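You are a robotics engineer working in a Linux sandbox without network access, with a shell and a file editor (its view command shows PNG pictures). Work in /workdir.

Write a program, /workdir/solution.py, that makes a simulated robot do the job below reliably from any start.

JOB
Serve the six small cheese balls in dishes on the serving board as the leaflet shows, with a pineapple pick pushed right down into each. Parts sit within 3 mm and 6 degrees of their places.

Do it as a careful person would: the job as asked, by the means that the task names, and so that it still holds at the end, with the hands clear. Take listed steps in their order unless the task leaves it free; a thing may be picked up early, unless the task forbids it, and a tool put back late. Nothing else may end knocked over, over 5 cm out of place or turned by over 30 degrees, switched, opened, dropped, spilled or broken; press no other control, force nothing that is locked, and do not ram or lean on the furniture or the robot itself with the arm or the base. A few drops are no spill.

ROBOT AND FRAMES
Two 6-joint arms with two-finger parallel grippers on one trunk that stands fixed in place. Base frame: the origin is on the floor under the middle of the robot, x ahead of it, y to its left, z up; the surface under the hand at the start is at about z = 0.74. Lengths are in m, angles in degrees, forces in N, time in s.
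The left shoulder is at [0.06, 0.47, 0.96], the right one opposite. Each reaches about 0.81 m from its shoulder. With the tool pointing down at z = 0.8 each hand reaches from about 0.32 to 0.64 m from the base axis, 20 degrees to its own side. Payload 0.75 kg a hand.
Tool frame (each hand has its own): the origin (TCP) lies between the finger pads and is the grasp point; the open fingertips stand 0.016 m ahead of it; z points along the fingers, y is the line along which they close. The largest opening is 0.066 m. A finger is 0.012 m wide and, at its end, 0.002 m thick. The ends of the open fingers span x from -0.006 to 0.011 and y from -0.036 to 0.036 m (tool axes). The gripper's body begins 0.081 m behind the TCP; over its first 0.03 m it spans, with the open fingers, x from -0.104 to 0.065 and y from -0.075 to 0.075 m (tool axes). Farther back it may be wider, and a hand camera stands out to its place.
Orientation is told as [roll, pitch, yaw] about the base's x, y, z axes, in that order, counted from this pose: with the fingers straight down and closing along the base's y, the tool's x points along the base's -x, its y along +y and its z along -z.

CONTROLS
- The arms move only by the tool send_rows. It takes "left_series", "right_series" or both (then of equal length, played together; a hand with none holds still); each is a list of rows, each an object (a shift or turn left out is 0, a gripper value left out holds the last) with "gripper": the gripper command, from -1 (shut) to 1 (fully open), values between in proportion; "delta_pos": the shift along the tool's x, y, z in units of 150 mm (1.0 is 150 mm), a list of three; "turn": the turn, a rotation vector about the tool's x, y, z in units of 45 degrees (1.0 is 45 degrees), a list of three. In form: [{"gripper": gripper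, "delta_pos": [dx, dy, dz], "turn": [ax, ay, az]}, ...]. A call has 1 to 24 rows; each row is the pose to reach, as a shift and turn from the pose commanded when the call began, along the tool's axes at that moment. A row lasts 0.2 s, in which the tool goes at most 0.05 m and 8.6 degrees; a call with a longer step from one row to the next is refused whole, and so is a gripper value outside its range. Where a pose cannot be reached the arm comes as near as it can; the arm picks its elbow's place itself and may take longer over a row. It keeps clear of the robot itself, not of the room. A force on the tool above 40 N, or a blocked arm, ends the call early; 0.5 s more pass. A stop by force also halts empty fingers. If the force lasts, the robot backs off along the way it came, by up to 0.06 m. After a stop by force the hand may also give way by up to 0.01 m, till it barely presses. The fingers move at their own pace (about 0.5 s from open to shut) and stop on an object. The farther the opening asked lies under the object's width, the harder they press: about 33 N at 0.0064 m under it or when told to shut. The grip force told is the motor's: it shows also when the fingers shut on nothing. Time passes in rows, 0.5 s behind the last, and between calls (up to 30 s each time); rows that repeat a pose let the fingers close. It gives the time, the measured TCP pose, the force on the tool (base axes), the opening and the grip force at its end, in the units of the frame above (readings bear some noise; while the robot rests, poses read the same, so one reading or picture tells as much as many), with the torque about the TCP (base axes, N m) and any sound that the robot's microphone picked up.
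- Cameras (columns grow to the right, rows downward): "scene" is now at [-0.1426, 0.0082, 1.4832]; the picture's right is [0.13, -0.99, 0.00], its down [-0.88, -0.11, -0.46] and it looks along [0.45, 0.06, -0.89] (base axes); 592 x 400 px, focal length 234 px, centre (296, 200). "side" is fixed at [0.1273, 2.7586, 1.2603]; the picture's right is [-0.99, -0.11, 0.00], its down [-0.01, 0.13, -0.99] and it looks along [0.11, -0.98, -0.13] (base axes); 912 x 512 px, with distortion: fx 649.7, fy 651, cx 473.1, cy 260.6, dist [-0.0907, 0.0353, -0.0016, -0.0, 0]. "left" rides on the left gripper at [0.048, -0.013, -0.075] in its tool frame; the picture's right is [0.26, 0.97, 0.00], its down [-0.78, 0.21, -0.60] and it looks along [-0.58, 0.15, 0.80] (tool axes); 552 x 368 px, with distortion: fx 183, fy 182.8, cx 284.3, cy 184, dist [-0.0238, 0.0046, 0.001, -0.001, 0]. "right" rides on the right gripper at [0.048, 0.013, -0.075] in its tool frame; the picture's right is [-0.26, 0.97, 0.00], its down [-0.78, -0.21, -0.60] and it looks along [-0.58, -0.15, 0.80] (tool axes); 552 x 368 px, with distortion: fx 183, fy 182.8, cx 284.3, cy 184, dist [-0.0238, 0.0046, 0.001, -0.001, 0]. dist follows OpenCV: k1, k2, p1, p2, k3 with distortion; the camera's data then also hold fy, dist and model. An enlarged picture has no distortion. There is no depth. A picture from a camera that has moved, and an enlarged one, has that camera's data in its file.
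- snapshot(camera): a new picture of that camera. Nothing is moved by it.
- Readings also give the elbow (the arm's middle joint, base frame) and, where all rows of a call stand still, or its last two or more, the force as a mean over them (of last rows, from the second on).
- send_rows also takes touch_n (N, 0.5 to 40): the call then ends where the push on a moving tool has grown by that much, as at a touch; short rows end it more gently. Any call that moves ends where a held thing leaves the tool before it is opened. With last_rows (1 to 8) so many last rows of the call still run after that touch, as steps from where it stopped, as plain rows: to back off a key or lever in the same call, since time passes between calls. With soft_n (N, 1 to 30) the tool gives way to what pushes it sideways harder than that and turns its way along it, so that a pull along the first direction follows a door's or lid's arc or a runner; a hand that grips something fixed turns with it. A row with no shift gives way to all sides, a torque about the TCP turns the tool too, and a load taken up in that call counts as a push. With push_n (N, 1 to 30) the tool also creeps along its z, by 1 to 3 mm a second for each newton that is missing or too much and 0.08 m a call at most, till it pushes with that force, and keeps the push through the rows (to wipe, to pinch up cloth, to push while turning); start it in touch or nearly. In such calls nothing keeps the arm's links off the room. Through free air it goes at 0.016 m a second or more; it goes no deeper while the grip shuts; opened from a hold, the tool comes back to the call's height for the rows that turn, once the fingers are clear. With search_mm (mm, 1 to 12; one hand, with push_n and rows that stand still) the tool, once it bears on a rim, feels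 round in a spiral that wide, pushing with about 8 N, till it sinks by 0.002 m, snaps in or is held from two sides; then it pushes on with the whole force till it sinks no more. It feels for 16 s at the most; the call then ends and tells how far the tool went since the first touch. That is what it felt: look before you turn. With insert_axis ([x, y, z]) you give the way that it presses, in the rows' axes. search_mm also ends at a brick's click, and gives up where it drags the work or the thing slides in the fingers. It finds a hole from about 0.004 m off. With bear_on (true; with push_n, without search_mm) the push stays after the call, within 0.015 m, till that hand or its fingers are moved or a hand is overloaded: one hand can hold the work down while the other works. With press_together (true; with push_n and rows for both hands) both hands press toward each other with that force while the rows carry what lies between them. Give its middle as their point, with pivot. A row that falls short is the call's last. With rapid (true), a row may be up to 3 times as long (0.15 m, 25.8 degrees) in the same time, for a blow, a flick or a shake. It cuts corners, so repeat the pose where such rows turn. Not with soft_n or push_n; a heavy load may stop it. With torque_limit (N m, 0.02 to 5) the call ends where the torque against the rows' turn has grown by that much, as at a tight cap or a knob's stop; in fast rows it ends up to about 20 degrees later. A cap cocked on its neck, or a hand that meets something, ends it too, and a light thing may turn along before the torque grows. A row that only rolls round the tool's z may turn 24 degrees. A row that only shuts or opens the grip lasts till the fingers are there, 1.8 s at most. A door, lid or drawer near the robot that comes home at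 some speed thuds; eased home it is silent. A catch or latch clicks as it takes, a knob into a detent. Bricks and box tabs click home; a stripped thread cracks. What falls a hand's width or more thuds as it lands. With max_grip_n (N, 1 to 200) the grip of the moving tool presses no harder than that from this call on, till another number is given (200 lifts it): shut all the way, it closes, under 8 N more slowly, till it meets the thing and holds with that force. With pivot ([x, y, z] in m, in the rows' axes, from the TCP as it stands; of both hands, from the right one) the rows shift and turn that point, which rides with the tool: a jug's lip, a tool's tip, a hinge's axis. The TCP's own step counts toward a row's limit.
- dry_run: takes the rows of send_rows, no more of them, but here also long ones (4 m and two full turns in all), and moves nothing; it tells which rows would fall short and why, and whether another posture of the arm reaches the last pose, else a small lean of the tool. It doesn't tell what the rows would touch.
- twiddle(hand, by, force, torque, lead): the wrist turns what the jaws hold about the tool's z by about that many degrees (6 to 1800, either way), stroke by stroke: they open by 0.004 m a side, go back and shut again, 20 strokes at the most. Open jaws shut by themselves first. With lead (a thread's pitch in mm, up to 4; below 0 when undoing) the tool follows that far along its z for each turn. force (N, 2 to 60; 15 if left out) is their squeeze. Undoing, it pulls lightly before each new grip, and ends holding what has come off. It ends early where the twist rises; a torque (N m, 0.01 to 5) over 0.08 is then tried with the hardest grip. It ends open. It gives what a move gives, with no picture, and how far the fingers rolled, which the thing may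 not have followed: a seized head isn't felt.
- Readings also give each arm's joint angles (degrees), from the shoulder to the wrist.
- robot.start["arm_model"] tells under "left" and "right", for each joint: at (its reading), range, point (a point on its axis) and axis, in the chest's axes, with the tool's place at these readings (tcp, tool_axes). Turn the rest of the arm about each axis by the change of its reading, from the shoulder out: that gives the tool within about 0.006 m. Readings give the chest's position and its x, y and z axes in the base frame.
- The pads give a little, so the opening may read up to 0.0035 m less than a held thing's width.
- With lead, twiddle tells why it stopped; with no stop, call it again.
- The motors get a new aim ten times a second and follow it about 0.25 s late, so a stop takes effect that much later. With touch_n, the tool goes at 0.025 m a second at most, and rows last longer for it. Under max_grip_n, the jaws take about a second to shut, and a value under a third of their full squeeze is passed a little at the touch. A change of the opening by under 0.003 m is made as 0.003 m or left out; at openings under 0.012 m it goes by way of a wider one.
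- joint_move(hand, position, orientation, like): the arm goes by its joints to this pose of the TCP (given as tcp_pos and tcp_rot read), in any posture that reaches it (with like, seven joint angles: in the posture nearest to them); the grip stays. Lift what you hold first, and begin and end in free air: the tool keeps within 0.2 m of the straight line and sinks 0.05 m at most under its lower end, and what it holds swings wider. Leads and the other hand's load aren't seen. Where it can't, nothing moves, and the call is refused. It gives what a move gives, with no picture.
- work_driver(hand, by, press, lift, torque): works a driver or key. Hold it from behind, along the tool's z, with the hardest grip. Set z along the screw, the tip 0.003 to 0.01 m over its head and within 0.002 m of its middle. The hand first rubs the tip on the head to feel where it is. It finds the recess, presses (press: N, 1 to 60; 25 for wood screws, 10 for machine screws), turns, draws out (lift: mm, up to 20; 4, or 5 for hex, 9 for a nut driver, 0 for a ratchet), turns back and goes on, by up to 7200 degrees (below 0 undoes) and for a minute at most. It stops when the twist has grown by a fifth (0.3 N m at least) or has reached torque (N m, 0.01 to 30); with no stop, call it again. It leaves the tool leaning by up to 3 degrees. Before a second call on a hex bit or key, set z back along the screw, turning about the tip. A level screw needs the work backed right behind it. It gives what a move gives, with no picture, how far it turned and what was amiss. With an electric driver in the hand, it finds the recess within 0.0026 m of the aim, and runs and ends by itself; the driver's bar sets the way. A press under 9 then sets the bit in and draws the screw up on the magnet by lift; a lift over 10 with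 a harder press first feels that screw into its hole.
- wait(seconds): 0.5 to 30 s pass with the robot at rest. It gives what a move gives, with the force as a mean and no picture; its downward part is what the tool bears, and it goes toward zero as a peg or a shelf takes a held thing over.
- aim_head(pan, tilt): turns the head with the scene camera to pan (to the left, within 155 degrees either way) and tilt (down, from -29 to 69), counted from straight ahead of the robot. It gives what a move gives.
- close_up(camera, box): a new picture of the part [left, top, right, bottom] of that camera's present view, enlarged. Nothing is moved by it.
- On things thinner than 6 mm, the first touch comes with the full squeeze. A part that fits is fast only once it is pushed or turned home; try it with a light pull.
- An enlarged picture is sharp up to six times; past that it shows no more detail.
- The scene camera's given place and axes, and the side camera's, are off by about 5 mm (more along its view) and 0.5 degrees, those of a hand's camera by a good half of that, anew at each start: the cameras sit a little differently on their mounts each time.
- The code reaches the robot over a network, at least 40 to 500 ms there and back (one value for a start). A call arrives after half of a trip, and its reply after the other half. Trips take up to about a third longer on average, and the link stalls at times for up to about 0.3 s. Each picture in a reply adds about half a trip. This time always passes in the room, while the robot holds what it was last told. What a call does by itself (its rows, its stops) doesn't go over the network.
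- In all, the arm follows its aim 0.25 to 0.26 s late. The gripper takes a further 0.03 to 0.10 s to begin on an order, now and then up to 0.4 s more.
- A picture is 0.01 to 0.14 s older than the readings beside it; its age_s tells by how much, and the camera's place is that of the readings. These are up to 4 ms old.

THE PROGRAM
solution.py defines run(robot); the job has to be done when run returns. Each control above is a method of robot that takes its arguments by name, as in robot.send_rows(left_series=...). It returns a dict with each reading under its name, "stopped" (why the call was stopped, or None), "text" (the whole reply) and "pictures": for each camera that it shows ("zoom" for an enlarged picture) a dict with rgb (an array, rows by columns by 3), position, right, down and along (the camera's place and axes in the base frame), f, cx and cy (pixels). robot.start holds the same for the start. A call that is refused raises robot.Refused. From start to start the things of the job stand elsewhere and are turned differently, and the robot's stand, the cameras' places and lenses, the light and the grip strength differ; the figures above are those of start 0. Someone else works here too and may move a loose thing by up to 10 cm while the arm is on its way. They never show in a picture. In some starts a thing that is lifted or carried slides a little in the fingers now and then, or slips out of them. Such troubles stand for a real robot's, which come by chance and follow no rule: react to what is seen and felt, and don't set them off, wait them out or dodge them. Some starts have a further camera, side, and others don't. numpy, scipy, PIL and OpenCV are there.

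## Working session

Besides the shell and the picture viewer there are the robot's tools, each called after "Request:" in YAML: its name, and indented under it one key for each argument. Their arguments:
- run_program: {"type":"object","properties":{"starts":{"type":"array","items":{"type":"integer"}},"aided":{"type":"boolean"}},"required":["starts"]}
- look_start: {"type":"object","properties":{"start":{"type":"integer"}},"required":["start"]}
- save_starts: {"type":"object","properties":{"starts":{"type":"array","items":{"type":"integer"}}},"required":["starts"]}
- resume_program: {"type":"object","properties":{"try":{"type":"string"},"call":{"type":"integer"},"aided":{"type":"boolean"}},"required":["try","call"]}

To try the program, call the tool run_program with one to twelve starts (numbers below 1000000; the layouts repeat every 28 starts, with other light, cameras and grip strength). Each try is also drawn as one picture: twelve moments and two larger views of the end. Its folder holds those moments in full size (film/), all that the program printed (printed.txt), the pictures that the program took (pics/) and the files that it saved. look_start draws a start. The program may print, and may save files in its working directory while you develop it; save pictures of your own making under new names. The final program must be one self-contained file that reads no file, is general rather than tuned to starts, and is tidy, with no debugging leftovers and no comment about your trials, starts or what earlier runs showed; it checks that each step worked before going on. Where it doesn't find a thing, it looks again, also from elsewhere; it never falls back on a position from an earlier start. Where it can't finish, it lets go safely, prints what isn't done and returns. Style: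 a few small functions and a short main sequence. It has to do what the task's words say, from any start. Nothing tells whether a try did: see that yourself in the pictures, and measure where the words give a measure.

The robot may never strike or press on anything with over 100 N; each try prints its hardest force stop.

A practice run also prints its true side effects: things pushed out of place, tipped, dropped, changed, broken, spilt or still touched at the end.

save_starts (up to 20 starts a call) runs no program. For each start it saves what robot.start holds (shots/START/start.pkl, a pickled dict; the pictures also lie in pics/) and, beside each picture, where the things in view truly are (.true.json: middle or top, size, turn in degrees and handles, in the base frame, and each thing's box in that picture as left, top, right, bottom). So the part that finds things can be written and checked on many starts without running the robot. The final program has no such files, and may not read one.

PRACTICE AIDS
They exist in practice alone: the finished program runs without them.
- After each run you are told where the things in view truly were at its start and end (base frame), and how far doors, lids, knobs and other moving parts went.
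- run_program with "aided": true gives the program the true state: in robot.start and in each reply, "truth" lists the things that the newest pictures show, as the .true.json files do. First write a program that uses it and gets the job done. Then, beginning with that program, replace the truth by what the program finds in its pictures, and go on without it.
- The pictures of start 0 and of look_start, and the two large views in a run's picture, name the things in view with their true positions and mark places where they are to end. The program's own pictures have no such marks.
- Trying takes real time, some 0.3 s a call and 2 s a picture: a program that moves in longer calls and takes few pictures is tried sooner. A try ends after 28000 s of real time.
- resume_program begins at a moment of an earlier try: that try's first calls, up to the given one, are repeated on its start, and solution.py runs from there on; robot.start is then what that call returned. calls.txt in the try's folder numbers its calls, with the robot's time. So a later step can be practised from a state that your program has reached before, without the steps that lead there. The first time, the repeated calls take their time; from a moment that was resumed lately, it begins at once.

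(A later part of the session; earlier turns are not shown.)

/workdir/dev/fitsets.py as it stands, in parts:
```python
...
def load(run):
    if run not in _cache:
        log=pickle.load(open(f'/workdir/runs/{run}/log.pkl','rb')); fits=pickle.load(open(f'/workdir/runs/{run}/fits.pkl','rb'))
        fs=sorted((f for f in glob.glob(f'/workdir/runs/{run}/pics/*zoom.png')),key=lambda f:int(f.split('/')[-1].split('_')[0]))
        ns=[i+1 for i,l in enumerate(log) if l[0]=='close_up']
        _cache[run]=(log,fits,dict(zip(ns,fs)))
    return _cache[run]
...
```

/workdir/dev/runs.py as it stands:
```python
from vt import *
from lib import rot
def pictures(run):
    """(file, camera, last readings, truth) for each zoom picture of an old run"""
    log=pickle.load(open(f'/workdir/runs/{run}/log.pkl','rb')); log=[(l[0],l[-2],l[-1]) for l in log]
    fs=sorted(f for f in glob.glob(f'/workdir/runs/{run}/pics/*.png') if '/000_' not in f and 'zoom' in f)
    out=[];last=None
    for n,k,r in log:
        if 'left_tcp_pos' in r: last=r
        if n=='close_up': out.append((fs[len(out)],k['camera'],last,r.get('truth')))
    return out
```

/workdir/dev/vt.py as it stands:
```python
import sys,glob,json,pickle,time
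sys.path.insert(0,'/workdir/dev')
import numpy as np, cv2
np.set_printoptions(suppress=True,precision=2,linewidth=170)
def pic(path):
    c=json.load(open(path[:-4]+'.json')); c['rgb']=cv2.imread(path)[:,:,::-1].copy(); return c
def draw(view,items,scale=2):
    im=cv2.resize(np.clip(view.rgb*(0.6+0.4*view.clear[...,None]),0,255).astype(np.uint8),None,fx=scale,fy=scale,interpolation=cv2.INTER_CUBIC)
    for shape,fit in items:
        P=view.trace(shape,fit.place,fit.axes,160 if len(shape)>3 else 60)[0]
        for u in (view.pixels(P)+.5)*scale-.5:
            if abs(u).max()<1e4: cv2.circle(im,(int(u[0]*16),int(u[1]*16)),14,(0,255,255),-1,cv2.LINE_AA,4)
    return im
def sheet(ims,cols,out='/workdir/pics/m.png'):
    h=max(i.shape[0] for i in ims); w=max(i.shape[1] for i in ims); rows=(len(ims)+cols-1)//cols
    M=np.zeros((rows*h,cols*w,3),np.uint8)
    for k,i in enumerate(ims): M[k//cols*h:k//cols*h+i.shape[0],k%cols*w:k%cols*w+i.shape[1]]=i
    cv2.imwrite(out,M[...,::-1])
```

```bash
cd /workdir; sed -n 760,1150p dev/main.py
```

```text
            try:
                self.find_board()
                before = self.board
                for arm in self.arms:
                    arm.errors = np.zeros(12)
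                    self.calibrate(arm)
                self.find_board()
                if norm(self.board.place - before.place) < 0.002:
                    return True
            except (Trouble, self.robot.Refused) as trouble:
                print("calibration:", trouble)
        return False

    # ------------------------------------------------------------ measuring from close by

    def held_bodies(self, arm):
        return [body(arm.load.kind, arm.place + arm.axes @ arm.load.place, arm.axes @ arm.load.axes)] if arm.load else []

    def measure_board(self, arm):
        view = arm.look().without(self.held_bodies(arm), 0.004)
        spread = leeway(0.008 * X, 0.008 * Y, 0.003 * Z, turns=DEGREE * np.diag([0.7, 0.7, 2]))
        dished = self.dished() + [self.seat_under(part.place) for part in self.parts if part.kind is DISH]
        level = Fit(self.board.place * [1, 1, 0] + BOARD_TOP * Z, turn(heading(self.board.axes) * Z))
        fit = locate(view, board_shape(dished), level, spread, 0.0015)
        if fit.quality < 0.3:
            raise Trouble("the board is no longer where it was")
        self.board = fit

    def measure_stack(self, view, seat, count):
        """The seat and the lowest count parts on it, each measured against the one below."""
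        stack = [Fit(self.board.place + self.board.axes @ SEATS[seat], self.board.axes)]
        for kind in LAYERS[:count]:
            guess = Fit(stack[-1].place + kind.rise * Z, turn(heading(self.board.axes) * Z))
            above = [body(upper, guess.place + (upper.seated - kind.seated) * Z) for upper in LAYERS[kind.layer + 1:count]]
            clear = view.without(above, 0.003).without([ring(0.0243, stack[-1].place)] * (kind is BALL), 0.0008, False)
            spread = [leeway(0.005 * X, 0.005 * Y, 0.005 * Z, turns=5 * DEGREE * LEVEL[:2]),
                      leeway(0.006 * X, 0.006 * Y, 0.0005 * Z),
                      leeway(0.001 * X, 0.001 * Y, 0.01 * Z, turns=DEGREE * np.diag([5, 5, 15]))][kind.layer]
            stack.append(locate(clear, kind.shape, guess, spread))
            if stack[-1].quality < 0.3:
                self.absences[seat] += 1
                if self.absences[seat] > 1:
                    self.layers[seat], self.absences[seat] = min(self.layers[seat], kind.layer), 0
                raise Trouble("a part does not show on its seat")
        return stack

    def measure_seat(self, arm, seat, kind):
        """The stack on a seat, up to the part of this kind."""
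        self.measure_board(arm)
        view = arm.look(np.r_[self.seat(seat, kind) + sphere(0.03, 40), self.seat(seat, DISH) + sphere(0.036, 40)])
        return self.measure_stack(view, seat, kind.layer + 1)

    def measure_load(self, arm, view):
        """Measures the held part, which may have slid in the fingers."""
        load, (x, y, z) = arm.load, arm.axes.T
        guess = Fit(arm.place + arm.axes @ load.place, arm.axes @ load.axes)
        turns = [] if load.kind is BALL else [12 * DEGREE * y, 3 * DEGREE * np.cross(y, Z)]
        fit = locate(view, load.kind.shape, guess, leeway(0.007 * x, 0.0015 * y, 0.007 * z, turns=turns))
        if fit.quality < 0.25:
            raise Trouble("the part does not show between the fingers")
        arm.load = load._replace(place=arm.axes.T @ (fit.place - arm.place), axes=arm.axes.T @ fit.axes)
        return fit

    def measure_part(self, arm, part):
        kind = part.kind
        view = arm.look(part.place + sphere(kind.width / 2 + 0.025, 40))
        turns = DEGREE * np.diag([[15, 15, 0.1], [3, 3, 0.1], [3, 3, 45]][kind.layer])
        rough = locate(view, kind.shape[:1], part, leeway(0.016 * X, 0.016 * Y, 0.008 * Z), 0.0015)
        fit = locate(view, kind.shape, rough, leeway(0.003 * X, 0.003 * Y, 0.005 * Z, turns=turns))
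        if fit.quality < 0.35 or name_of(view, kind, fit.place) != part.name:
            self.mistaken.append(part.place)
            raise Trouble(f"the {part.name} is not where it was seen")
        return fit

    # ------------------------------------------------------------ handling

    def hover(self, arm, kind, place, axes, lean, height):
        """Brings the hand over a place, in the best posture with this lean."""
        cost, yaw = self.postures(arm, kind, place, axes, [lean])
        if cost[0] > HOPELESS:
            raise Trouble("the place is out of reach")
        hand = attitude(yaw[0], lean)
        self.park(but=arm)
        arm.travel(place + kind.bite * hand[:, 2] + height * Z, hand, kind.travel)
        return hand

    def grasp(self, arm, part, lean):
        """Measures a part from above and closes the fingers on it; gives it, last, with the stack under it."""
        kind, seat = part.kind, self.seat_under(part.place)
        hand = self.hover(arm, kind, part.place, part.axes, lean, 0.06)
        arm.grip(kind.opening + 0.01 * (kind is BALL and seat is None))
        stack = [self.measure_part(arm, part)] if seat is None or kind is DISH else self.measure_seat(arm, seat, kind)
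        seen = stack[-1]
        if kind is PICK:
            hand = turn(twist(hand @ DOWN, seen.axes) * Z) @ hand
        tips = seen.place + kind.bite * hand[:, 2]
        if seat is not None:
            tips[2] = max(tips[2], seen.place[2] + kind.floor - kind.seated + 0.005 * abs(np.sin(lean)))
        arm.go(tips + (kind.top + 0.014) * Z, hand, within=0.002)
        arm.go(tips, hand, within=0.0012, tries=3, pace=0.012, free=seat is None)
        arm.grip(0.001, max_grip_n=kind.squeeze)
        if abs(arm.width - kind.width + 0.0005) > 0.003:
            raise Trouble(f"the fingers missed the {part.name}")
        centred = seen.place - arm.axes[:, 1] * ((seen.place - arm.place) @ arm.axes[:, 1])
        return stack[:-1] + [Fit(centred, turn(heading(arm.axes @ DOWN) * Z))]

    def take(self, arm, part, lean):
        held = self.grasp(arm, part, lean)[-1]
        self.parts = [other for other in self.parts if other is not part]
        arm.load = part._replace(place=arm.axes.T @ (held.place - arm.place), axes=arm.axes.T @ held.axes)
        arm.lean, arm.source = lean, (arm.place, arm.axes)
        arm.rise(arm.place[2] + part.kind.foot + 0.01)

    def aim(self, arm, seat):
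        """Holds the load upright and square over a seat; gives it, last, with the stack under it."""
        kind = arm.load.kind
        hand = self.hover(arm, kind, self.seat(seat, kind), self.board.axes, arm.lean, kind.travel - kind.seated + 0.005)
        self.measure_board(arm)
        goal = self.seat(seat, kind)
        for _ in range(3):
            arm.go(goal + 0.04 * Z - hand @ arm.load.place, hand)
            view = arm.look(np.r_[goal + sphere(0.036, 40) - 0.015 * kind.layer * Z, arm.place + sphere(0.033, 40)])
            held = self.measure_load(arm, view)
            spin = uprighting(held.axes) + (kind is PICK) * twist(held.axes, self.board.axes) * Z
            if norm(spin) < 3 * DEGREE:
                break
            hand = turn(spin) @ arm.axes
        return self.measure_stack(view.without(self.held_bodies(arm)), seat, kind.layer) + [held]

    def put(self, arm, seat, final):
        part, (*stack, held) = arm.load, self.aim(arm, seat)
        kind, hand, offset = part.kind, arm.axes, held.place - arm.place
        home = home_of(kind, stack)
        mouth = np.r_[stack[-1].place[:2], home[2]] if kind is PICK else home
        start = mouth + (kind.entry - kind.foot) * Z + kind.foot * held.axes[:, 2] - offset
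        arm.go(start, hand, within=0.001, tries=5, pace=0.012)
        if kind is PICK:
            arm.snapped = False
            arm.step(start - 0.016 * Z, hand, pace=0.006, free=False)
            if arm.place[2] > start[2] - 0.011:
                raise Trouble("the pick misses the hole")
            arm.load = None
        if kind is PICK and final:
            self.push_home(arm, seat, home - offset, hand)
        self.set_down(arm, kind, home - offset + 0.002 * (kind is PICK and not final) * Z, hand, home)
        self.parts.insert(0, part._replace(place=self.seat(seat, kind), axes=self.board.axes))
        if kind is PICK and arm.snapped:
            self.snapped.add(seat)

    def push_home(self, arm, seat, tips, hand):
        """Pushes the pick in the fingers down, harder and harder, until it snaps into the ball."""
        arm.go(tips + 0.002 * Z, hand, within=0.0012, tries=2, pace=0.006, free=False)
        for force in (3, 6, 10, 15, 20, 25):
            if arm.snapped or arm.place[2] < tips[2] - 0.004:
                break
            if 2 * force > PICK.squeeze:
                arm.grip(0.001, max_grip_n=2 * force)
            arm.press(tips + 0.001 * Z, hand, force)
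        if arm.snapped:
            self.snapped.add(seat)

    def set_down(self, arm, kind, tips, hand, home):
        """Centres the part in the fingers just over its seat, and lets go."""
        lowest = home[2] + kind.floor - kind.seated + 0.005 * norm(hand[:2, 2])
        arm.go(np.r_[tips[:2], max(tips[2] + 0.001, lowest)], hand, within=0.0014 if kind is DISH else 0.0009,
               pace=0.006, free=False)
        arm.let_go(min(kind.opening, kind.width + 0.007))

    def adjust(self, arm, part, lean, seat):
        """Sets a ball or a pick right without lifting it off its seat."""
        *stack, held = self.grasp(arm, part, lean)
        spin = turn((part.kind is PICK) * twist(held.axes, self.board.axes) * Z)
        home, hand = home_of(part.kind, stack), spin @ arm.axes
        tips = home - spin @ (held.place - arm.place)
        if part.kind is PICK:
            arm.snapped = seat in self.snapped
            self.push_home(arm, seat, tips, hand)
        self.set_down(arm, part.kind, tips, hand, home)

    def put_back(self, arm):
        """Returns the held part to where it was taken from."""
        kind, (place, axes) = arm.load.kind, arm.source
        self.park(but=arm)
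        arm.travel(place + 0.03 * Z, axes, kind.travel)
        arm.go(place + 0.028 * Z, axes, within=0.001)
        arm.step(place + 0.002 * Z, axes, pace=0.006, free=False)
        arm.let_go(kind.opening)
        self.parts = []

    def check(self, arm, seat, kind):
        """Measures the part on a seat, and counts it as done if it sits well."""
        *stack, part = self.measure_seat(arm, seat, kind)
        aside = max(norm((part.place - fit.place)[:2]) for fit in stack[:2])
        high = part.place[2] - stack[-1].place[2] - kind.rise
        tilt = max(norm(uprighting(part.axes)), abs(twist(part.axes, self.board.axes)))
        misfit = max(aside / (0.0045 if kind is DISH else 0.003), high / 0.004, tilt / (6 * DEGREE))
        self.checks[seat, kind.layer] += 1
        tries = self.checks[seat, kind.layer]
        if misfit < min(0.6 + 0.1 * tries, 1) and (kind is not PICK or seat in self.snapped or tries > 2):
            self.layers[seat], self.troubles, self.absences[seat] = self.layers[seat] + 1, 0, 0
            self.parts = [other for other in self.parts if self.seat_under(other.place) != seat]
        return misfit

    def recover(self):
        """Gets the hands clear after a trouble; a part that keeps giving trouble is put back."""
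        self.troubles, self.parts = self.troubles + 1, []
        for arm in self.arms:
            if arm.load and self.troubles % 3 == 0:
                self.put_back(arm)
            elif not arm.load and not arm.parked:
                arm.let_go(arm.width + 0.007)
        self.park()

    def next_step(self):
        """The first step of the leaflet that is not done, with its open seats."""
        for name, kind, seats in STEPS:
            waiting = [seat for seat in seats if self.layers[seat] == kind.layer]
            if waiting:
                return name, kind, waiting

    def advance(self, name, kind, waiting):
        """Makes one move toward finishing a step."""
        if self.holder() and self.holder().load.name != name:
            self.put_back(self.holder())
        if not self.parts or not self.knows(name):
            self.survey(name, kind)
        arm, part, lean, seat, goal = self.choose(name, kind, waiting)
        if not arm.load and kind is not DISH and self.seat_under(part.place) == seat:
            self.adjust(arm, part, lean, seat)
        else:
            if not arm.load:
                self.take(arm, part, lean)
            self.put(arm, seat, seat == goal)
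        if seat == goal:
            self.check(arm, seat, kind)

    def serve(self):
        for _ in range(MOST_MOVES):
            step = self.next_step()
            if not step or self.troubles > MOST_TROUBLES:
                return
            try:
                self.advance(*step)
            except (Trouble, self.robot.Refused) as trouble:
                print(f"{step[0]}: {trouble}")
                with suppress(Trouble, self.robot.Refused):
                    self.recover()

    def leave(self):
        """Ends with empty hands, out of the way."""
        if self.holder():
            with suppress(Trouble, self.robot.Refused):
                self.put_back(self.holder())
        with suppress(Trouble, self.robot.Refused):
            self.park()


def run(robot):
    job = Job(robot)
    if job.prepare():
        job.serve()
    job.leave()
    step = job.next_step()
    print(f"Not done: {step[0]} on {len(step[2])} seats, and what follows." if step else "All six are served.")
```

```bash
cd /workdir; cat dev/harness.py; cat dev/brief.sh; cat dev/seg.sh; ls runs; nproc; free -g
```

```text
"""dev only: logs calls, fits and truth comparisons"""
import sys,pickle,time,os,traceback
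import numpy as np, cv2
np.set_printoptions(suppress=True,precision=1,linewidth=170)
import main as M
class Rec:
    def __init__(s,robot): s._r=robot; s.start=dict(robot.start); s.Refused=robot.Refused; s.log=[]; s.truth=robot.start.get('truth'); s.t=0
    def __getattr__(s,n):
        def f(**k):
            r=getattr(s._r,n)(**k); s.log.append((n,k,{a:b for a,b in r.items() if a!='pictures'}))
            if 'pictures' in r and r['pictures'] and 'truth' in r: s.truth=r['truth']
            s.t=r.get('time',s.t)
            if r.get('stopped'): print('   STOPPED',len(s.log),r['text'][:400].replace('\n',' | '))
            else:
                for line in r.get('text','').split('\n'):
                    if any(w in line.lower() for w in ('short','sound','heard','thud','slid','slip')): print('   TEXT',len(s.log),line[:200])
            return r
        return f
def overlay(view,items):
    im=np.clip(view.rgb*(0.65+0.35*view.clear[...,None]),0,255).astype(np.uint8)
    for shape,fit in items:
        P=view.trace(shape,fit.place,fit.axes,200 if len(shape)>3 else 50)[0]
        for u in view.pixels(P):
            if abs(u).max()<1e4: cv2.circle(im,(int(u[0]*16),int(u[1]*16)),12,(0,255,255),-1,cv2.LINE_AA,4)
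    return im
def label(shape):
    if len(shape)>3: return 'board'
    for n in ('RIM','COAT','CHERRY','LEAFLET','RECESS','HOLE'):
        if np.array_equal(shape[0].cloud,getattr(M,n).cloud): return n.lower()+('+' if len(shape)>1 else '')
    return 'fingers'
TRUE={'rim':('dish',0.009),'coat':('ball',-0.002),'cherry':('pineapple',-0.0075),'board':('board',0.009)}
def restore(r,st):
    """a Job in a saved state"""
    for side,a in zip(M.SHOULDERS,st['arms']):
        v=a['lens']; r.start.setdefault('pictures',{})
        r.start['pictures']=dict(r.start['pictures'] or {}); r.start['pictures'][side]=dict(rgb=v.rgb,position=v.eye,right=v.axes[:,0],down=v.axes[:,1],along=v.axes[:,2],f=v.f,cx=v.centre[0]+.5,cy=v.centre[1]+.5)
    if 'left_tcp_pos' not in r.start: r.start.update({k:v for k,v in r.wait(seconds=0.5).items() if k!='pictures'})
    job=M.Job(r); job.__dict__.update(st['job'])
    for arm,a in zip(job.arms,st['arms']): arm.__dict__.update(a); arm.note(r.start)
    return job
def run(robot,patch=None,main=None):
    sys.stdout=open('out.txt','w',buffering=1); os.makedirs('fits',exist_ok=True)
    r=Rec(robot); t0=time.time(); quiet=[0]; saved=[]
    locate=M.locate; views={}
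    def loc(view,shape,guess,spread,*grain,**kw):
        f=locate(view,shape,guess,spread,*grain,**kw)
        if quiet[0]: return f
        n=len(r.log); name=label(shape); err=''
        key=TRUE.get(name.rstrip('+'))
        if r.truth and key:
            T=[(np.array(t['centre'])+key[1]*M.Z-(0.03*np.array([np.cos(np.radians(t['yaw'])),np.sin(np.radians(t['yaw'])),0]) if name=='board' else 0),t) for t in r.truth if key[0] in t['name']]
            if T: p,t=min(T,key=lambda a:M.norm(a[0]-f.place)); err='| true %s err %s tilt %s yaw %s'%(p*1000,(f.place-p)*1000,t['tilt'],t['yaw'])
        print('   %d %s q%.2f d%s turn%s %s'%(n,name,f.quality,(f.place-guess.place)*1000,np.degrees(M.turn_of(f.axes@guess.axes.T)),err))
        views.setdefault(n,[]).append((shape,f)); cv2.imwrite('fits/%04d.jpg'%n,overlay(view,views[n])[...,::-1])
        saved.append((n,name,view.eye,view.axes,guess.place,guess.axes,spread,grain,tuple(f)))
        return f
    M.locate=loc
    def hush(owner,name):
        g=getattr(owner,name)
        def f(*a,**k):
            quiet[0]+=1
            try: return g(*a,**k)
            finally: quiet[0]-=1
        setattr(owner,name,f)
    hush(M,'find_board'); hush(M.Job,'parts_in')
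    def after(owner,name,show):
        g=getattr(owner,name)
        def f(*a,**k):
            o=g(*a,**k); print('[%d %.0fs %.0fs] %s'%(len(r.log),r.t,time.time()-t0,name),show(o,*a)); return o
        setattr(owner,name,f)
    after(M.Job,'find_board',lambda o,j:(j.board.place*1000,round(np.degrees(M.heading(j.board.axes)),1),round(float(j.board.quality),2)))
    after(M.Job,'survey',lambda o,j,*a:' '.join('%s(%d,%d,%d,%d)'%(p.name[:5],*p.place*1000,np.degrees(M.heading(p.axes))) for p in j.parts))
    after(M.Job,'choose',lambda o,j,*a:'%s %s %s lean %d seat %d goal %d'%(o[0].side,o[1].name,o[1].place*1000,round(np.degrees(o[2])),o[3],o[4]))
    after(M.Job,'check',lambda o,j,*a:'misfit %.2f %s'%(o,j.layers))
    after(M.Arm,'learn',lambda o,a,*b:(a.side,o,np.degrees(a.errors[:9]),a.errors[9:]*1000))
    grip=M.Arm.grip
    def g(a,w,**k):
        grip(a,w,**k); print('   %d grip %.1f -> %.1f at %s q %s'%(len(r.log),w*1000,a.width*1000,a.place*1000,np.degrees(a.q).round()))
    M.Arm.grip=g
    go=M.Arm.go
    def g2(a,place,axes,within=0.003,*b,**k):
        n=len(r.log)
        try: return go(a,place,axes,within,*b,**k)
        finally:
            if within<0.002 or len(r.log)-n>3: print('   %d go x%d miss %s'%(len(r.log),len(r.log)-n,(a.place-place)*1000))
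    M.Arm.go=g2
    if patch: patch(M,r)
    try: (main or M.run)(r)
    except Exception: traceback.print_exc(file=sys.stdout)
    finally:
        print('END calls',len(r.log),'sim',r.t,'real',round(time.time()-t0))
        pickle.dump(r.log,open('log.pkl','wb')); pickle.dump(saved,open('fits.pkl','wb'))
#!/bin/bash
# brief view of a run
grep -v -E '^   [0-9]+ (board|rim|coat|cherry|go|grip|fingers|leaflet)|learn|find_board|TEXT.*snap' runs/$1/out.txt | sed -E -e 's/STOPPED ([0-9]+).*/STOPPED \1/' -e 's/ [0-9]+s [0-9]+s\]/]/' -e 's/\.[0-9]? +/ /g' -e 's/check misfit/m/' -e 's/choose //' -e 's/ \[[0-9, ]{16}\]//' | cut -c1-200 | awk '/\] m /{printf " %s\n",$0; next} /lean/{printf "%s",$0; next} {print "\n* "$0}' | grep -v '^$'
#!/bin/bash
awk -v a=$2 -v b=$3 '{n=$1; gsub(/\[/,"",n); if (n=="STOPPED"||n=="TEXT") n=$2; if (n+0>0) cur=n+0; if (cur>=a && cur<=b) print}' runs/$1/out.txt | sed -E -e 's/  +/ /g' -e 's/\[ /[/g' -e 's/(STOPPED [0-9]+).*/\1/' | cut -c1-150
002_start1
004_start0
005_start0
006_start0
006_start2
006_start5
007_start0
008_start0
009_start0
009_start2
010_start2
011_start2
012_start2
013_start110
013_start35
013_start37
013_start48
013_start69
013_start89
014_start2
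015_start2
016_start2
017_start2
018_start2
019_start19
019_start2
019_start5
019_start8
2
               total        used        free      shared  buff/cache   available
Mem:               3           0           3           0           0           3
Swap:              0           0           0
```

```bash
cd /workdir; grep -h -i "reach" runs/019_start19/out.txt | cut -c1-330 | head -8; python3 - <<'E'
import pickle,collections,re
for run in ['019_start19','019_start2','019_start5','019_start8','014_start2']:
    L=pickle.load(open(f'runs/{run}/log.pkl','rb'))
    c=collections.Counter()
    for n,k,r in L:
        for line in r.get('text','').split('\n'):
            if not re.match(r'^(left_|right_|time|chest|head|truth|\[|\{)',line): c[re.sub(r'[-\d.]+','#',line)[:170]]+=1
    print(run)
    for l,v in c.most_common(14): print('  ',v,l)
E
cat dev/layouts.py | head -30; bash dev/brief.sh 014_start2 | grep -E "^\*" | cut -c1-150 | head -40
```

```text
   TEXT 173 right hand out of reach, approached as far as the arm can: row 2 (row 2: the arm would meet the robot's body; short by 0.01 m and 0.0 degrees)
   TEXT 174 right hand out of reach, approached as far as the arm can: row 3 (row 3: the arm would meet the robot's body; short by 0.006 m and 0.0 degrees)
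   TEXT 175 right hand out of reach, approached as far as the arm can: row 3 (row 3: the arm would meet the robot's body; short by 0.017 m and 1.0 degrees)
   TEXT 176 right hand out of reach, approached as far as the arm can: row 3 (row 3: the arm would meet the robot's body; short by 0.013 m and 1.0 degrees)
019_start19
   100 left joints allow a turn about the tool's z of: [#, #]
   50 # times; it has an f, cx and cy of its own
   27 right joints allow a turn about the tool's z of: [#, #]
   4 right hand out of reach, approached as far as the arm can: row # (row #: the arm would meet the robot's body; short by # m and # degrees)
019_start2
   359 left joints allow a turn about the tool's z of: [#, #]
   356 right joints allow a turn about the tool's z of: [#, #]
   176 # times; it has an f, cx and cy of its own
   6 heard: snap
019_start5
   298 left joints allow a turn about the tool's z of: [#, #]
   236 right joints allow a turn about the tool's z of: [#, #]
   156 # times; it has an f, cx and cy of its own
   6 heard: snap
019_start8
   396 right joints allow a turn about the tool's z of: [#, #]
   348 left joints allow a turn about the tool's z of: [#, #]
   201 # times; it has an f, cx and cy of its own
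   6 heard: snap
   2 stopped in row # (left hand): the held thing left the tool; the commanded pose is now the measured one
   1 stopped in row # (right hand): the held thing left the tool; the commanded pose is now the measured one
014_start2
   1093 left joints allow a turn about the tool's z of: [#, #]
   651 right joints allow a turn about the tool's z of: [#, #]
   491 # times; it has an f, cx and cy of its own
   2 stopped in row # (right hand): the held thing left the tool; the commanded pose is now the measured one
   2 heard: snap
   1 stopped in row # (left hand): the held thing left the tool; the commanded pose is now the measured one
import json,glob,pickle,os,numpy as np
def layout(s):
    T={}
    for f in glob.glob(f'/workdir/shots/{s}/pics/*.true.json'):
        for t in json.load(open(f))['things']:
            T[(t['name'],tuple(t['centre']))]=t
    return list(T.values())
if __name__=='__main__':
  names=set()
  for s in range(28):
    L=layout(s); names|={(t['name'],tuple(t['size'])) for t in L}
    g=lambda n:[t for t in L if n in t['name']]
    b=g('serving board')[0]; a=np.radians(b['yaw']); c=np.array(b['centre'][:2])-0.03*np.array([np.cos(a),np.sin(a)])
    print(s,'B',c.round(2),b['yaw'],'D',' '.join('%d,%d'%(t['centre'][0]*100,t['centre'][1]*100) for t in sorted(g('dish'),key=lambda t:t['centre'])),'| balls',len(g('cheese ball')),np.mean([t['centre'][:2] for t in g('cheese ball')],0).round(2),'| picks',len(g('pineapple pick')),np.mean([t['centre'][:2] for t in g('pineapple pick')],0).round(2), [(t['name'][:8],t['centre'][:2],t['yaw']) for t in g('leaflet')])
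  print(names)
* [60] survey dish(287,220,758,0) dish(404,299,758,0) dish(286,378,758,0) dish(408,449,758,0) dish(508,432,758,0) dish(591,213,758,0)
* [286] survey pecan(493,652,760,0) papri(322,-333,760,0) papri(323,-265,760,0) pecan(325,-197,760,0) chive(395,-266,760,0) pecan(394,-334,760,0) chiv
* pecan ball: the pecan ball is not where it was seen
* [298] survey papri(322,-333,760,0) papri(323,-265,760,0) pecan(325,-197,760,0) chive(395,-266,760,0) pecan(394,-334,760,0) chive(397,-198,760,0)
* chive ball: the hand does not get there
* [422] survey pecan(493,652,760,0) chive(420,35,773,0) papri(322,-333,760,0) papri(323,-265,760,0) chive(395,-266,760,0)
*    STOPPED 675
* paprika ball: stopped in row 6 (right hand): the held thing left the tool; the commanded pose is now the measured one
* [683] survey papri(341,111,773,0) pecan(493,652,760,0)
* paprika ball: the hand does not get there
* [714] survey pecan(493,652,760,0)
* [735] survey pick(520,-286,768,-14) pick(511,-330,768,-15) pick(529,-242,768,-15) pick(538,-198,768,-11) pick(547,-154,768,-12) pick(557,-110,768,-1
* pick: the hand does not get there
* [776] survey pick(510,-330,768,-14) pick(529,-242,768,-13) pick(547,-154,768,-12) pick(538,-198,768,-12) pick(556,-109,768,-12)
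* pick: the pick is not where it was seen
* [844] survey pick(510,-330,768,-14) pick(529,-242,768,-13) pick(547,-154,768,-14) pick(538,-198,768,-12) pick(556,-109,768,-13)
*    STOPPED 857
* pick: stopped in row 7 (right hand): the held thing left the tool; the commanded pose is now the measured one
* [897] survey pick(529,-241,768,-13) pick(511,-329,768,-15) pick(548,-153,768,-8) pick(558,-109,768,-1) pick(539,-196,768,0)
* pick: the hand does not get there
* [992] survey pick(341,35,799,0) pick(511,-329,768,-16) pick(550,-153,768,-7) pick(531,-241,768,-13) pick(560,-109,768,-11)
* pick: a part does not show on its seat
* [1107] survey pick(419,35,799,0) pick(549,-153,768,-6) pick(530,-241,768,-16) pick(560,-109,768,-10)
*    STOPPED 1122
* pick: stopped in row 9 (left hand): the held thing left the tool; the commanded pose is now the measured one
* [1156] survey pick(419,35,799,0) pick(549,-153,768,-6) pick(530,-241,768,-16) pick(560,-109,768,-10)
* pick: the hand does not get there
* [1233] survey pick(549,-153,768,-14) pick(530,-241,768,-16) pick(560,-109,768,-10)
* pick: the hand does not get there
* [1293] survey pick(549,-153,768,-6) pick(530,-241,768,-15) pick(560,-109,768,-10)
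* pick: a part does not show on its seat
* [1344] survey pick(549,-153,768,-6) pick(530,-241,768,-16) pick(560,-109,768,-10)
* pick: a part does not show on its seat
* [1397] survey pick(549,-153,768,-13) pick(530,-241,768,-16) pick(559,-109,768,-10)
* pick: a part does not show on its seat
* [1446] survey pick(549,-153,768,-6) pick(530,-241,768,-16) pick(559,-109,768,-12)
* pick: a part does not show on its seat
* [1490] survey pick(549,-153,768,-6) pick(530,-241,768,-16) pick(559,-109,768,-10)
* pick: the part does not show between the fingers
* [1530] survey pick(549,-153,768,-6) pick(530,-241,768,-16) pick(560,-109,768,-10)
```

```bash
cd /workdir; cat dev/acc.py; cat dev/t6.py; cat dev/t5.py; ls shots | tr '\n' ' '
```

```text
import sys,pickle,numpy as np,re
sys.path.insert(0,'/workdir/dev'); import main as M
np.set_printoptions(suppress=True,precision=1,linewidth=170)
E={'dish':[], 'ball':[], 'balls':[]}
for run in sys.argv[1:]:
    log=pickle.load(open(f'/workdir/runs/{run}/log.pkl','rb')); fits=pickle.load(open(f'/workdir/runs/{run}/fits.pkl','rb'))
    checks={int(m[1]):float(m[2]) for m in re.finditer(r'\[(\d+) \S+ \S+\] check misfit (\S+)',open(f'/workdir/runs/{run}/out.txt').read())}
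    board=None; by={}
    for f in fits:
        if f[1]=='board': board=f[-1]
        by.setdefault(f[0],[]).append((f,board))
    for n,mis in checks.items():
        F={f[1]:f for f,b in by[n]}; b=by[n][0][1]; T=log[n-1][2]['truth']
        if 'coat+' not in F: continue
        near=lambda key,p:min((np.array(t['centre']) for t in T if key in t['name']),key=lambda c:M.norm(c-p))
        rim,ball=F['rim'][-1],F['coat+'][-1]; seats=b[0]+M.SEATS@b[1].T; k=M.norm(seats-rim[0],axis=1).argmin()
        tb=[t for t in T if 'board' in t['name']][0]; R=M.turn(np.radians(tb['yaw'])*M.Z); ts=np.array(tb['centre'])+R@(M.SEATS[k]-0.03*M.X)
        td,tl=near('dish',rim[0]),near('ball',ball[0])
        m1,m2=(ball[0]-rim[0])[:2]*1e3,(ball[0]-seats[k])[:2]*1e3; t1,t2=(tl-td)[:2]*1e3,(tl-ts)[:2]*1e3
        cam=F['rim'][3]; fw=-cam[:2,1]/M.norm(cam[:2,1]); B=np.array([fw,[-fw[1],fw[0]]])
        E['ball'].append(B@(m1-t1)); E['balls'].append(B@(m2-t2))
        if mis>0.7: print(run[4:],n,'pick' if 'cherry+' in F else 'ball','m%.2f'%mis,'q%.2f'%ball[2],'vs dish',m1,t1,'vs seat',m2,t2, 'tilt %.1f high %.1f'%(np.degrees(M.norm(M.uprighting(F['cherry+'][-1][1]))),(F['cherry+'][-1][0][2]-ball[0][2])*1e3-24.5) if 'cherry+' in F else '')
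for k in ('ball','balls'): print(k,np.mean(E[k],0),np.std(E[k],0),len(E[k]))
from runs import *
from main import *
import main as M
np.set_printoptions(precision=1,suppress=True,linewidth=200)
class R: start=pickle.load(open('/workdir/shots/19/start.pkl','rb'))
job=Job(R); job.board=Fit(np.array([0.326,0.034,.758]),turn(6*DEGREE*Z)); job.leaflet=Fit(np.array([.66,0,.74]),LEVEL)
for arm in job.arms:
    c,y=job.postures(arm,DISH,np.array([.224,.186,.758]),LEVEL); print(arm.side,c,np.degrees(y))
    print(job.postures(arm,DISH,job.seat(3,DISH),LEVEL)[0])
from runs import *
from main import *
import harness
from layouts import layout
# kinematics self test
rng=np.random.default_rng(0)
class R: start=pickle.load(open('/workdir/shots/0/start.pkl','rb'))
job=Job(R); a=job.arms[0]; a.errors=rng.normal(size=12)*ERROR_SIZES; a.note(R.start)
P=a.path(np.array([.4,.3,.8]),attitude(.3,.3),4); print([a.pose(q,a.errors)[0]*1000 for q in P], a.place*1000, np.degrees(turn_of(a.pose(P[-1],a.errors)[1].T@attitude(.3,.3))))
for s in (35,110,37):
    z=sorted(glob.glob(f'/workdir/runs/013_start{s}/pics/*zoom.png')); t=time.time()
    b=find_board(View(pic(z[2])),[]); print(b.place*1000,np.degrees(heading(b.axes)),b.quality,time.time()-t)
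    job.board=b; job.leaflet=locate(View(pic(z[0])), [LEAFLET], Fit(np.array([0.67, 0.02, TABLE]), LEVEL),leeway(0.15 * X, 0.1 * Y, turns=[12 * DEGREE * Z]), 0.008); print(job.leaflet.place*100,job.leaflet.quality)
    for kind,fs in ((DISH,(1,4,5)),(BALL,(3,5,6)),(PICK,(3,5,6))):
        t=time.time(); print([(p.name[:5],*(p.place[:2]*100).round().tolist(),round(np.degrees(heading(p.axes)))) for f in fs for p in job.parts_in(View(pic(z[f])),kind)],round(time.time()-t,1))
0 1 10 11 12 13 14 15 16 17 18 19 2 20 21 22 23 24 25 26 27 3 4 5 6 7 8 9 
```

```bash
cd /workdir; python3 - <<'E'
import pickle,numpy as np
L=pickle.load(open('runs/014_start2/log.pkl','rb'))
for n0,key in ((675,'ball'),(857,'pineapple'),(1122,'pineapple')):
    print('-----',n0)
    for n in range(n0-4,n0+3):
        name,k,r=L[n-1]
        side='right' if n0<1000 else 'left'
        p=r.get(side+'_tcp_pos')
        T=[(t['centre'],t['tilt'],t['yaw']) for t in r.get('truth',[]) if key in t['name'] and (p is None or np.linalg.norm(np.array(t['centre'][:2])-p[:2])<0.06)]
        print(n,name,{a:(len(b) if 'series' in a else b) for a,b in k.items()},p,r.get(side+'_grip_width'),r.get(side+'_grip_force'),(r.get('stopped') or '')[:40],r.get('heard'),T[:3])
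E
cat runs/014_start2/printed.txt | tail -20 | cut -c1-400
```

```text
----- 675
671 send_rows {'right_series': 4} [0.3345, 0.1184, 0.7913] 0.0428 0.3  None [([0.339, 0.109, 0.776], 2, -3.0)]
672 send_rows {'right_series': 4} [0.3346, 0.1186, 0.7912] 0.0428 0.0  None [([0.339, 0.109, 0.776], 3, -3.0)]
673 send_rows {'right_series': 1, 'max_grip_n': 4} [0.3337, 0.1192, 0.7916] 0.0355 4.4  None [([0.337, 0.111, 0.779], 6, -3.0)]
674 send_rows {'right_series': 6} [0.3338, 0.1194, 0.812] 0.0355 4.3  None [([0.337, 0.111, 0.799], 6, -3.0)]
675 send_rows {'right_series': 6} [0.339, 0.1177, 0.8467] 0.0203 0.0 stopped in row 6 (right hand): the held  None [([0.345, 0.105, 0.775], 0, 0.0)]
676 send_rows {'right_series': 1} [0.3387, 0.1179, 0.8467] 0.0272 0.0  None [([0.345, 0.105, 0.775], 0, 0.0)]
677 send_rows {'right_series': 9} [0.3386, 0.1175, 0.8979] 0.0272 0.0  None [([0.345, 0.105, 0.775], 0, 0.0)]
----- 857
853 send_rows {'right_series': 4} [0.5359, -0.1956, 0.7856] 0.0297 0.2  None [([0.549, -0.157, 0.775], 0, -102.0), ([0.54, -0.201, 0.775], 0, -101.0)]
854 send_rows {'right_series': 4} [0.5341, -0.197, 0.7817] 0.0297 0.0  None [([0.549, -0.157, 0.775], 0, -102.0), ([0.54, -0.201, 0.775], 0, -101.0)]
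855 send_rows {'right_series': 4} [0.5351, -0.195, 0.7843] 0.0297 0.1  None [([0.549, -0.157, 0.775], 0, -102.0), ([0.54, -0.201, 0.775], 0, -101.0)]
856 send_rows {'right_series': 1, 'max_grip_n': 5} [0.5349, -0.1943, 0.786] 0.0177 3.8  None [([0.549, -0.157, 0.775], 0, -101.0), ([0.54, -0.2, 0.776], 0, -102.0)]
857 send_rows {'right_series': 7} [0.5375, -0.1932, 0.8196] 0.002 22.8 stopped in row 7 (right hand): the held  None [([0.55, -0.156, 0.775], 0, -102.0), ([0.541, -0.199, 0.776], 2, -85.0)]
858 send_rows {'right_series': 1} [0.5377, -0.1935, 0.8196] 0.009 0.1  None [([0.55, -0.156, 0.775], 0, -102.0), ([0.541, -0.199, 0.775], 0, -85.0)]
859 send_rows {'right_series': 11} [0.5386, -0.1933, 0.8941] 0.009 0.0  None [([0.55, -0.156, 0.775], 0, -102.0), ([0.541, -0.199, 0.775], 0, -85.0)]
----- 1122
1118 send_rows {'left_series': 4} [0.4208, 0.0364, 0.8146] 0.0295 0.1  None []
1119 send_rows {'left_series': 4} [0.4229, 0.0384, 0.8147] 0.0295 0.0  None []
1120 send_rows {'left_series': 1, 'max_grip_n': 5} [0.4226, 0.0385, 0.8147] 0.0177 3.9  None []
1121 send_rows {'left_series': 7} [0.4212, 0.0398, 0.8344] 0.0177 3.6  None []
1122 send_rows {'left_series': 9} [0.42, 0.0406, 0.8832] 0.0 26.0 stopped in row 9 (left hand): the held t None []
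1123 send_rows {'left_series': 1} [0.4199, 0.0406, 0.8832] 0.006 0.0  None []
1124 send_rows {'left_series': 5} [0.4177, 0.0409, 0.8861] 0.006 0.1  None []
```

```bash
cd /workdir; cat dev/fitsets.py | head -40; cat dev/runs.py; ls runs/019_start2/pics | head -5; ls runs/019_start2/pics | wc -l; head -5 runs/019_start2/calls.txt | cut -c1-200; python3 dev/acc.py 019_start2 019_start5 019_start8 | tail -40
```

```text
from vt import *
import main as M
_cache={}
def load(run):
    if run not in _cache:
        log=pickle.load(open(f'/workdir/runs/{run}/log.pkl','rb')); fits=pickle.load(open(f'/workdir/runs/{run}/fits.pkl','rb'))
        fs=sorted((f for f in glob.glob(f'/workdir/runs/{run}/pics/*zoom.png')),key=lambda f:int(f.split('/')[-1].split('_')[0]))
        ns=[i+1 for i,l in enumerate(log) if l[0]=='close_up']
        _cache[run]=(log,fits,dict(zip(ns,fs)))
    return _cache[run]
def view(run,n):
    log,fits,files=load(run); f=[x for x in fits if x[0]==n][0]
    v=M.View(pic(files[n])); v.eye,v.axes=f[2],f[3]; return v
def truth(run,n,key,near):
    T=[t for t in load(run)[0][n-1][2]['truth'] if key in t['name']]
    return min(T,key=lambda t:M.norm(np.array(t['centre'])-near))
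from vt import *
from lib import rot
def pictures(run):
    """(file, camera, last readings, truth) for each zoom picture of an old run"""
    log=pickle.load(open(f'/workdir/runs/{run}/log.pkl','rb')); log=[(l[0],l[-2],l[-1]) for l in log]
    fs=sorted(f for f in glob.glob(f'/workdir/runs/{run}/pics/*.png') if '/000_' not in f and 'zoom' in f)
    out=[];last=None
    for n,k,r in log:
        if 'left_tcp_pos' in r: last=r
        if n=='close_up': out.append((fs[len(out)],k['camera'],last,r.get('truth')))
    return out
000_left.json
000_left.png
000_right.json
000_right.png
000_scene.json
360
1 2.3 s joint_move
2 3.9 s joint_move
3 5.2 s aim_head
4 5.4 s close_up
5 5.8 s close_up
start2 249 ball m0.96 q0.57 vs dish [1.4 2.2] [2. 2.] vs seat [1.3 2.6] [2. 1.] 
start2 400 ball m1.10 q0.59 vs dish [ 3.  -0.4] [2. 0.] vs seat [ 3.2 -0.9] [ 3. -1.] 
start2 599 pick m0.91 q0.67 vs dish [-1.2 -0.4] [-2.  0.] vs seat [-2.2 -1.1] [-2. -1.] tilt 0.7 high 0.7
start2 746 pick m0.73 q0.60 vs dish [-2.2  0.2] [-2.  0.] vs seat [-2.1 -0.2] [-2. -1.] tilt 0.9 high 1.7
start2 778 pick m1.60 q0.59 vs dish [-0.5  3.4] [0. 3.] vs seat [0.4 4.8] [1. 5.] tilt 0.3 high 0.4
start2 802 pick m1.00 q0.66 vs dish [ 2.7 -0.4] [ 3. -1.] vs seat [ 2.9 -0.6] [ 3. -2.] tilt 0.8 high 1.2
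start2 895 pick m1.95 q0.55 vs dish [1.  3.9] [1. 3.] vs seat [2.1 5.5] [2. 4.] tilt 0.4 high -0.0
start2 914 pick m0.87 q0.52 vs dish [-2.4 -0.3] [-3.  0.] vs seat [-1.3  1.7] [-2.  1.] tilt 0.6 high 0.7
start5 235 ball m1.07 q0.66 vs dish [ 0.9 -1.5] [ 0. -2.] vs seat [ 2.  -2.5] [ 0.9 -2.8] 
start5 277 ball m0.73 q0.60 vs dish [1.3 0.7] [1. 3.] vs seat [1.4 1.7] [2.1 3.4] 
start5 340 ball m1.01 q0.61 vs dish [-2.9  0.3] [-3.  0.] vs seat [-3.  -0.6] [-2.5 -1. ] 
start5 639 pick m1.36 q0.77 vs dish [-2.  3.] [-2.  2.] vs seat [-2.1  3.5] [-2.6  1. ] tilt 1.0 high 0.9
start5 670 pick m1.24 q0.56 vs dish [ 1.6 -2.9] [ 1. -2.] vs seat [ 1.5 -3.7] [ 1.5 -3. ] tilt 0.5 high 3.1
start8 282 ball m1.02 q0.61 vs dish [ 1.9 -2.4] [ 1. -2.] vs seat [ 0.5 -1.6] [-0.4 -1.3] 
start8 297 ball m0.78 q0.63 vs dish [-1.8  1.4] [-2.  2.] vs seat [-1.8  1.5] [-2.4  1.7] 
start8 389 ball m0.75 q0.55 vs dish [-0.6  2.1] [-1.  1.] vs seat [-1.8  1.3] [-1.9 -0.3] 
start8 408 ball m0.78 q0.61 vs dish [0.1 1.3] [-1.  2.] vs seat [-1.7  1.6] [-1.9  1.7] 
start8 464 ball m0.96 q0.81 vs dish [ 2.5 -0.8] [2. 0.] vs seat [ 2.6 -1.2] [ 2.3 -0.9] 
start8 489 ball m0.73 q0.83 vs dish [1.4 1.7] [0. 1.] vs seat [0.2 1.1] [-1.5  1.3] 
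start8 506 ball m1.34 q0.84 vs dish [3.5 2. ] [3. 2.] vs seat [2.2 0.9] [1.5 1.3] 
start8 541 ball m0.83 q0.84 vs dish [0.3 2.5] [0. 3.] vs seat [-0.8  2.4] [-1.7  2.1] 
start8 614 pick m1.73 q0.78 vs dish [2.1 3.4] [2. 3.] vs seat [3.  4.3] [2.5 4.3] tilt 0.3 high 1.0
start8 796 pick m0.76 q0.59 vs dish [-0.6  0.6] [-1.  0.] vs seat [-2.2  0.8] [-1.9 -0.3] tilt 0.6 high 0.8
start8 836 pick m0.77 q0.57 vs dish [-1.   2.3] [-2.  1.] vs seat [-0.3  1.6] [-1.2  0.1] tilt 0.6 high 0.4
start8 868 pick m1.33 q0.63 vs dish [-2.3 -2.7] [-2. -1.] vs seat [-2.7 -3.1] [-2.4 -1.3] tilt 1.8 high 3.1
ball [-0.6  0.1] [0.5 0.6] 58
balls [-0.5 -0. ] [0.8 0.7] 58
```

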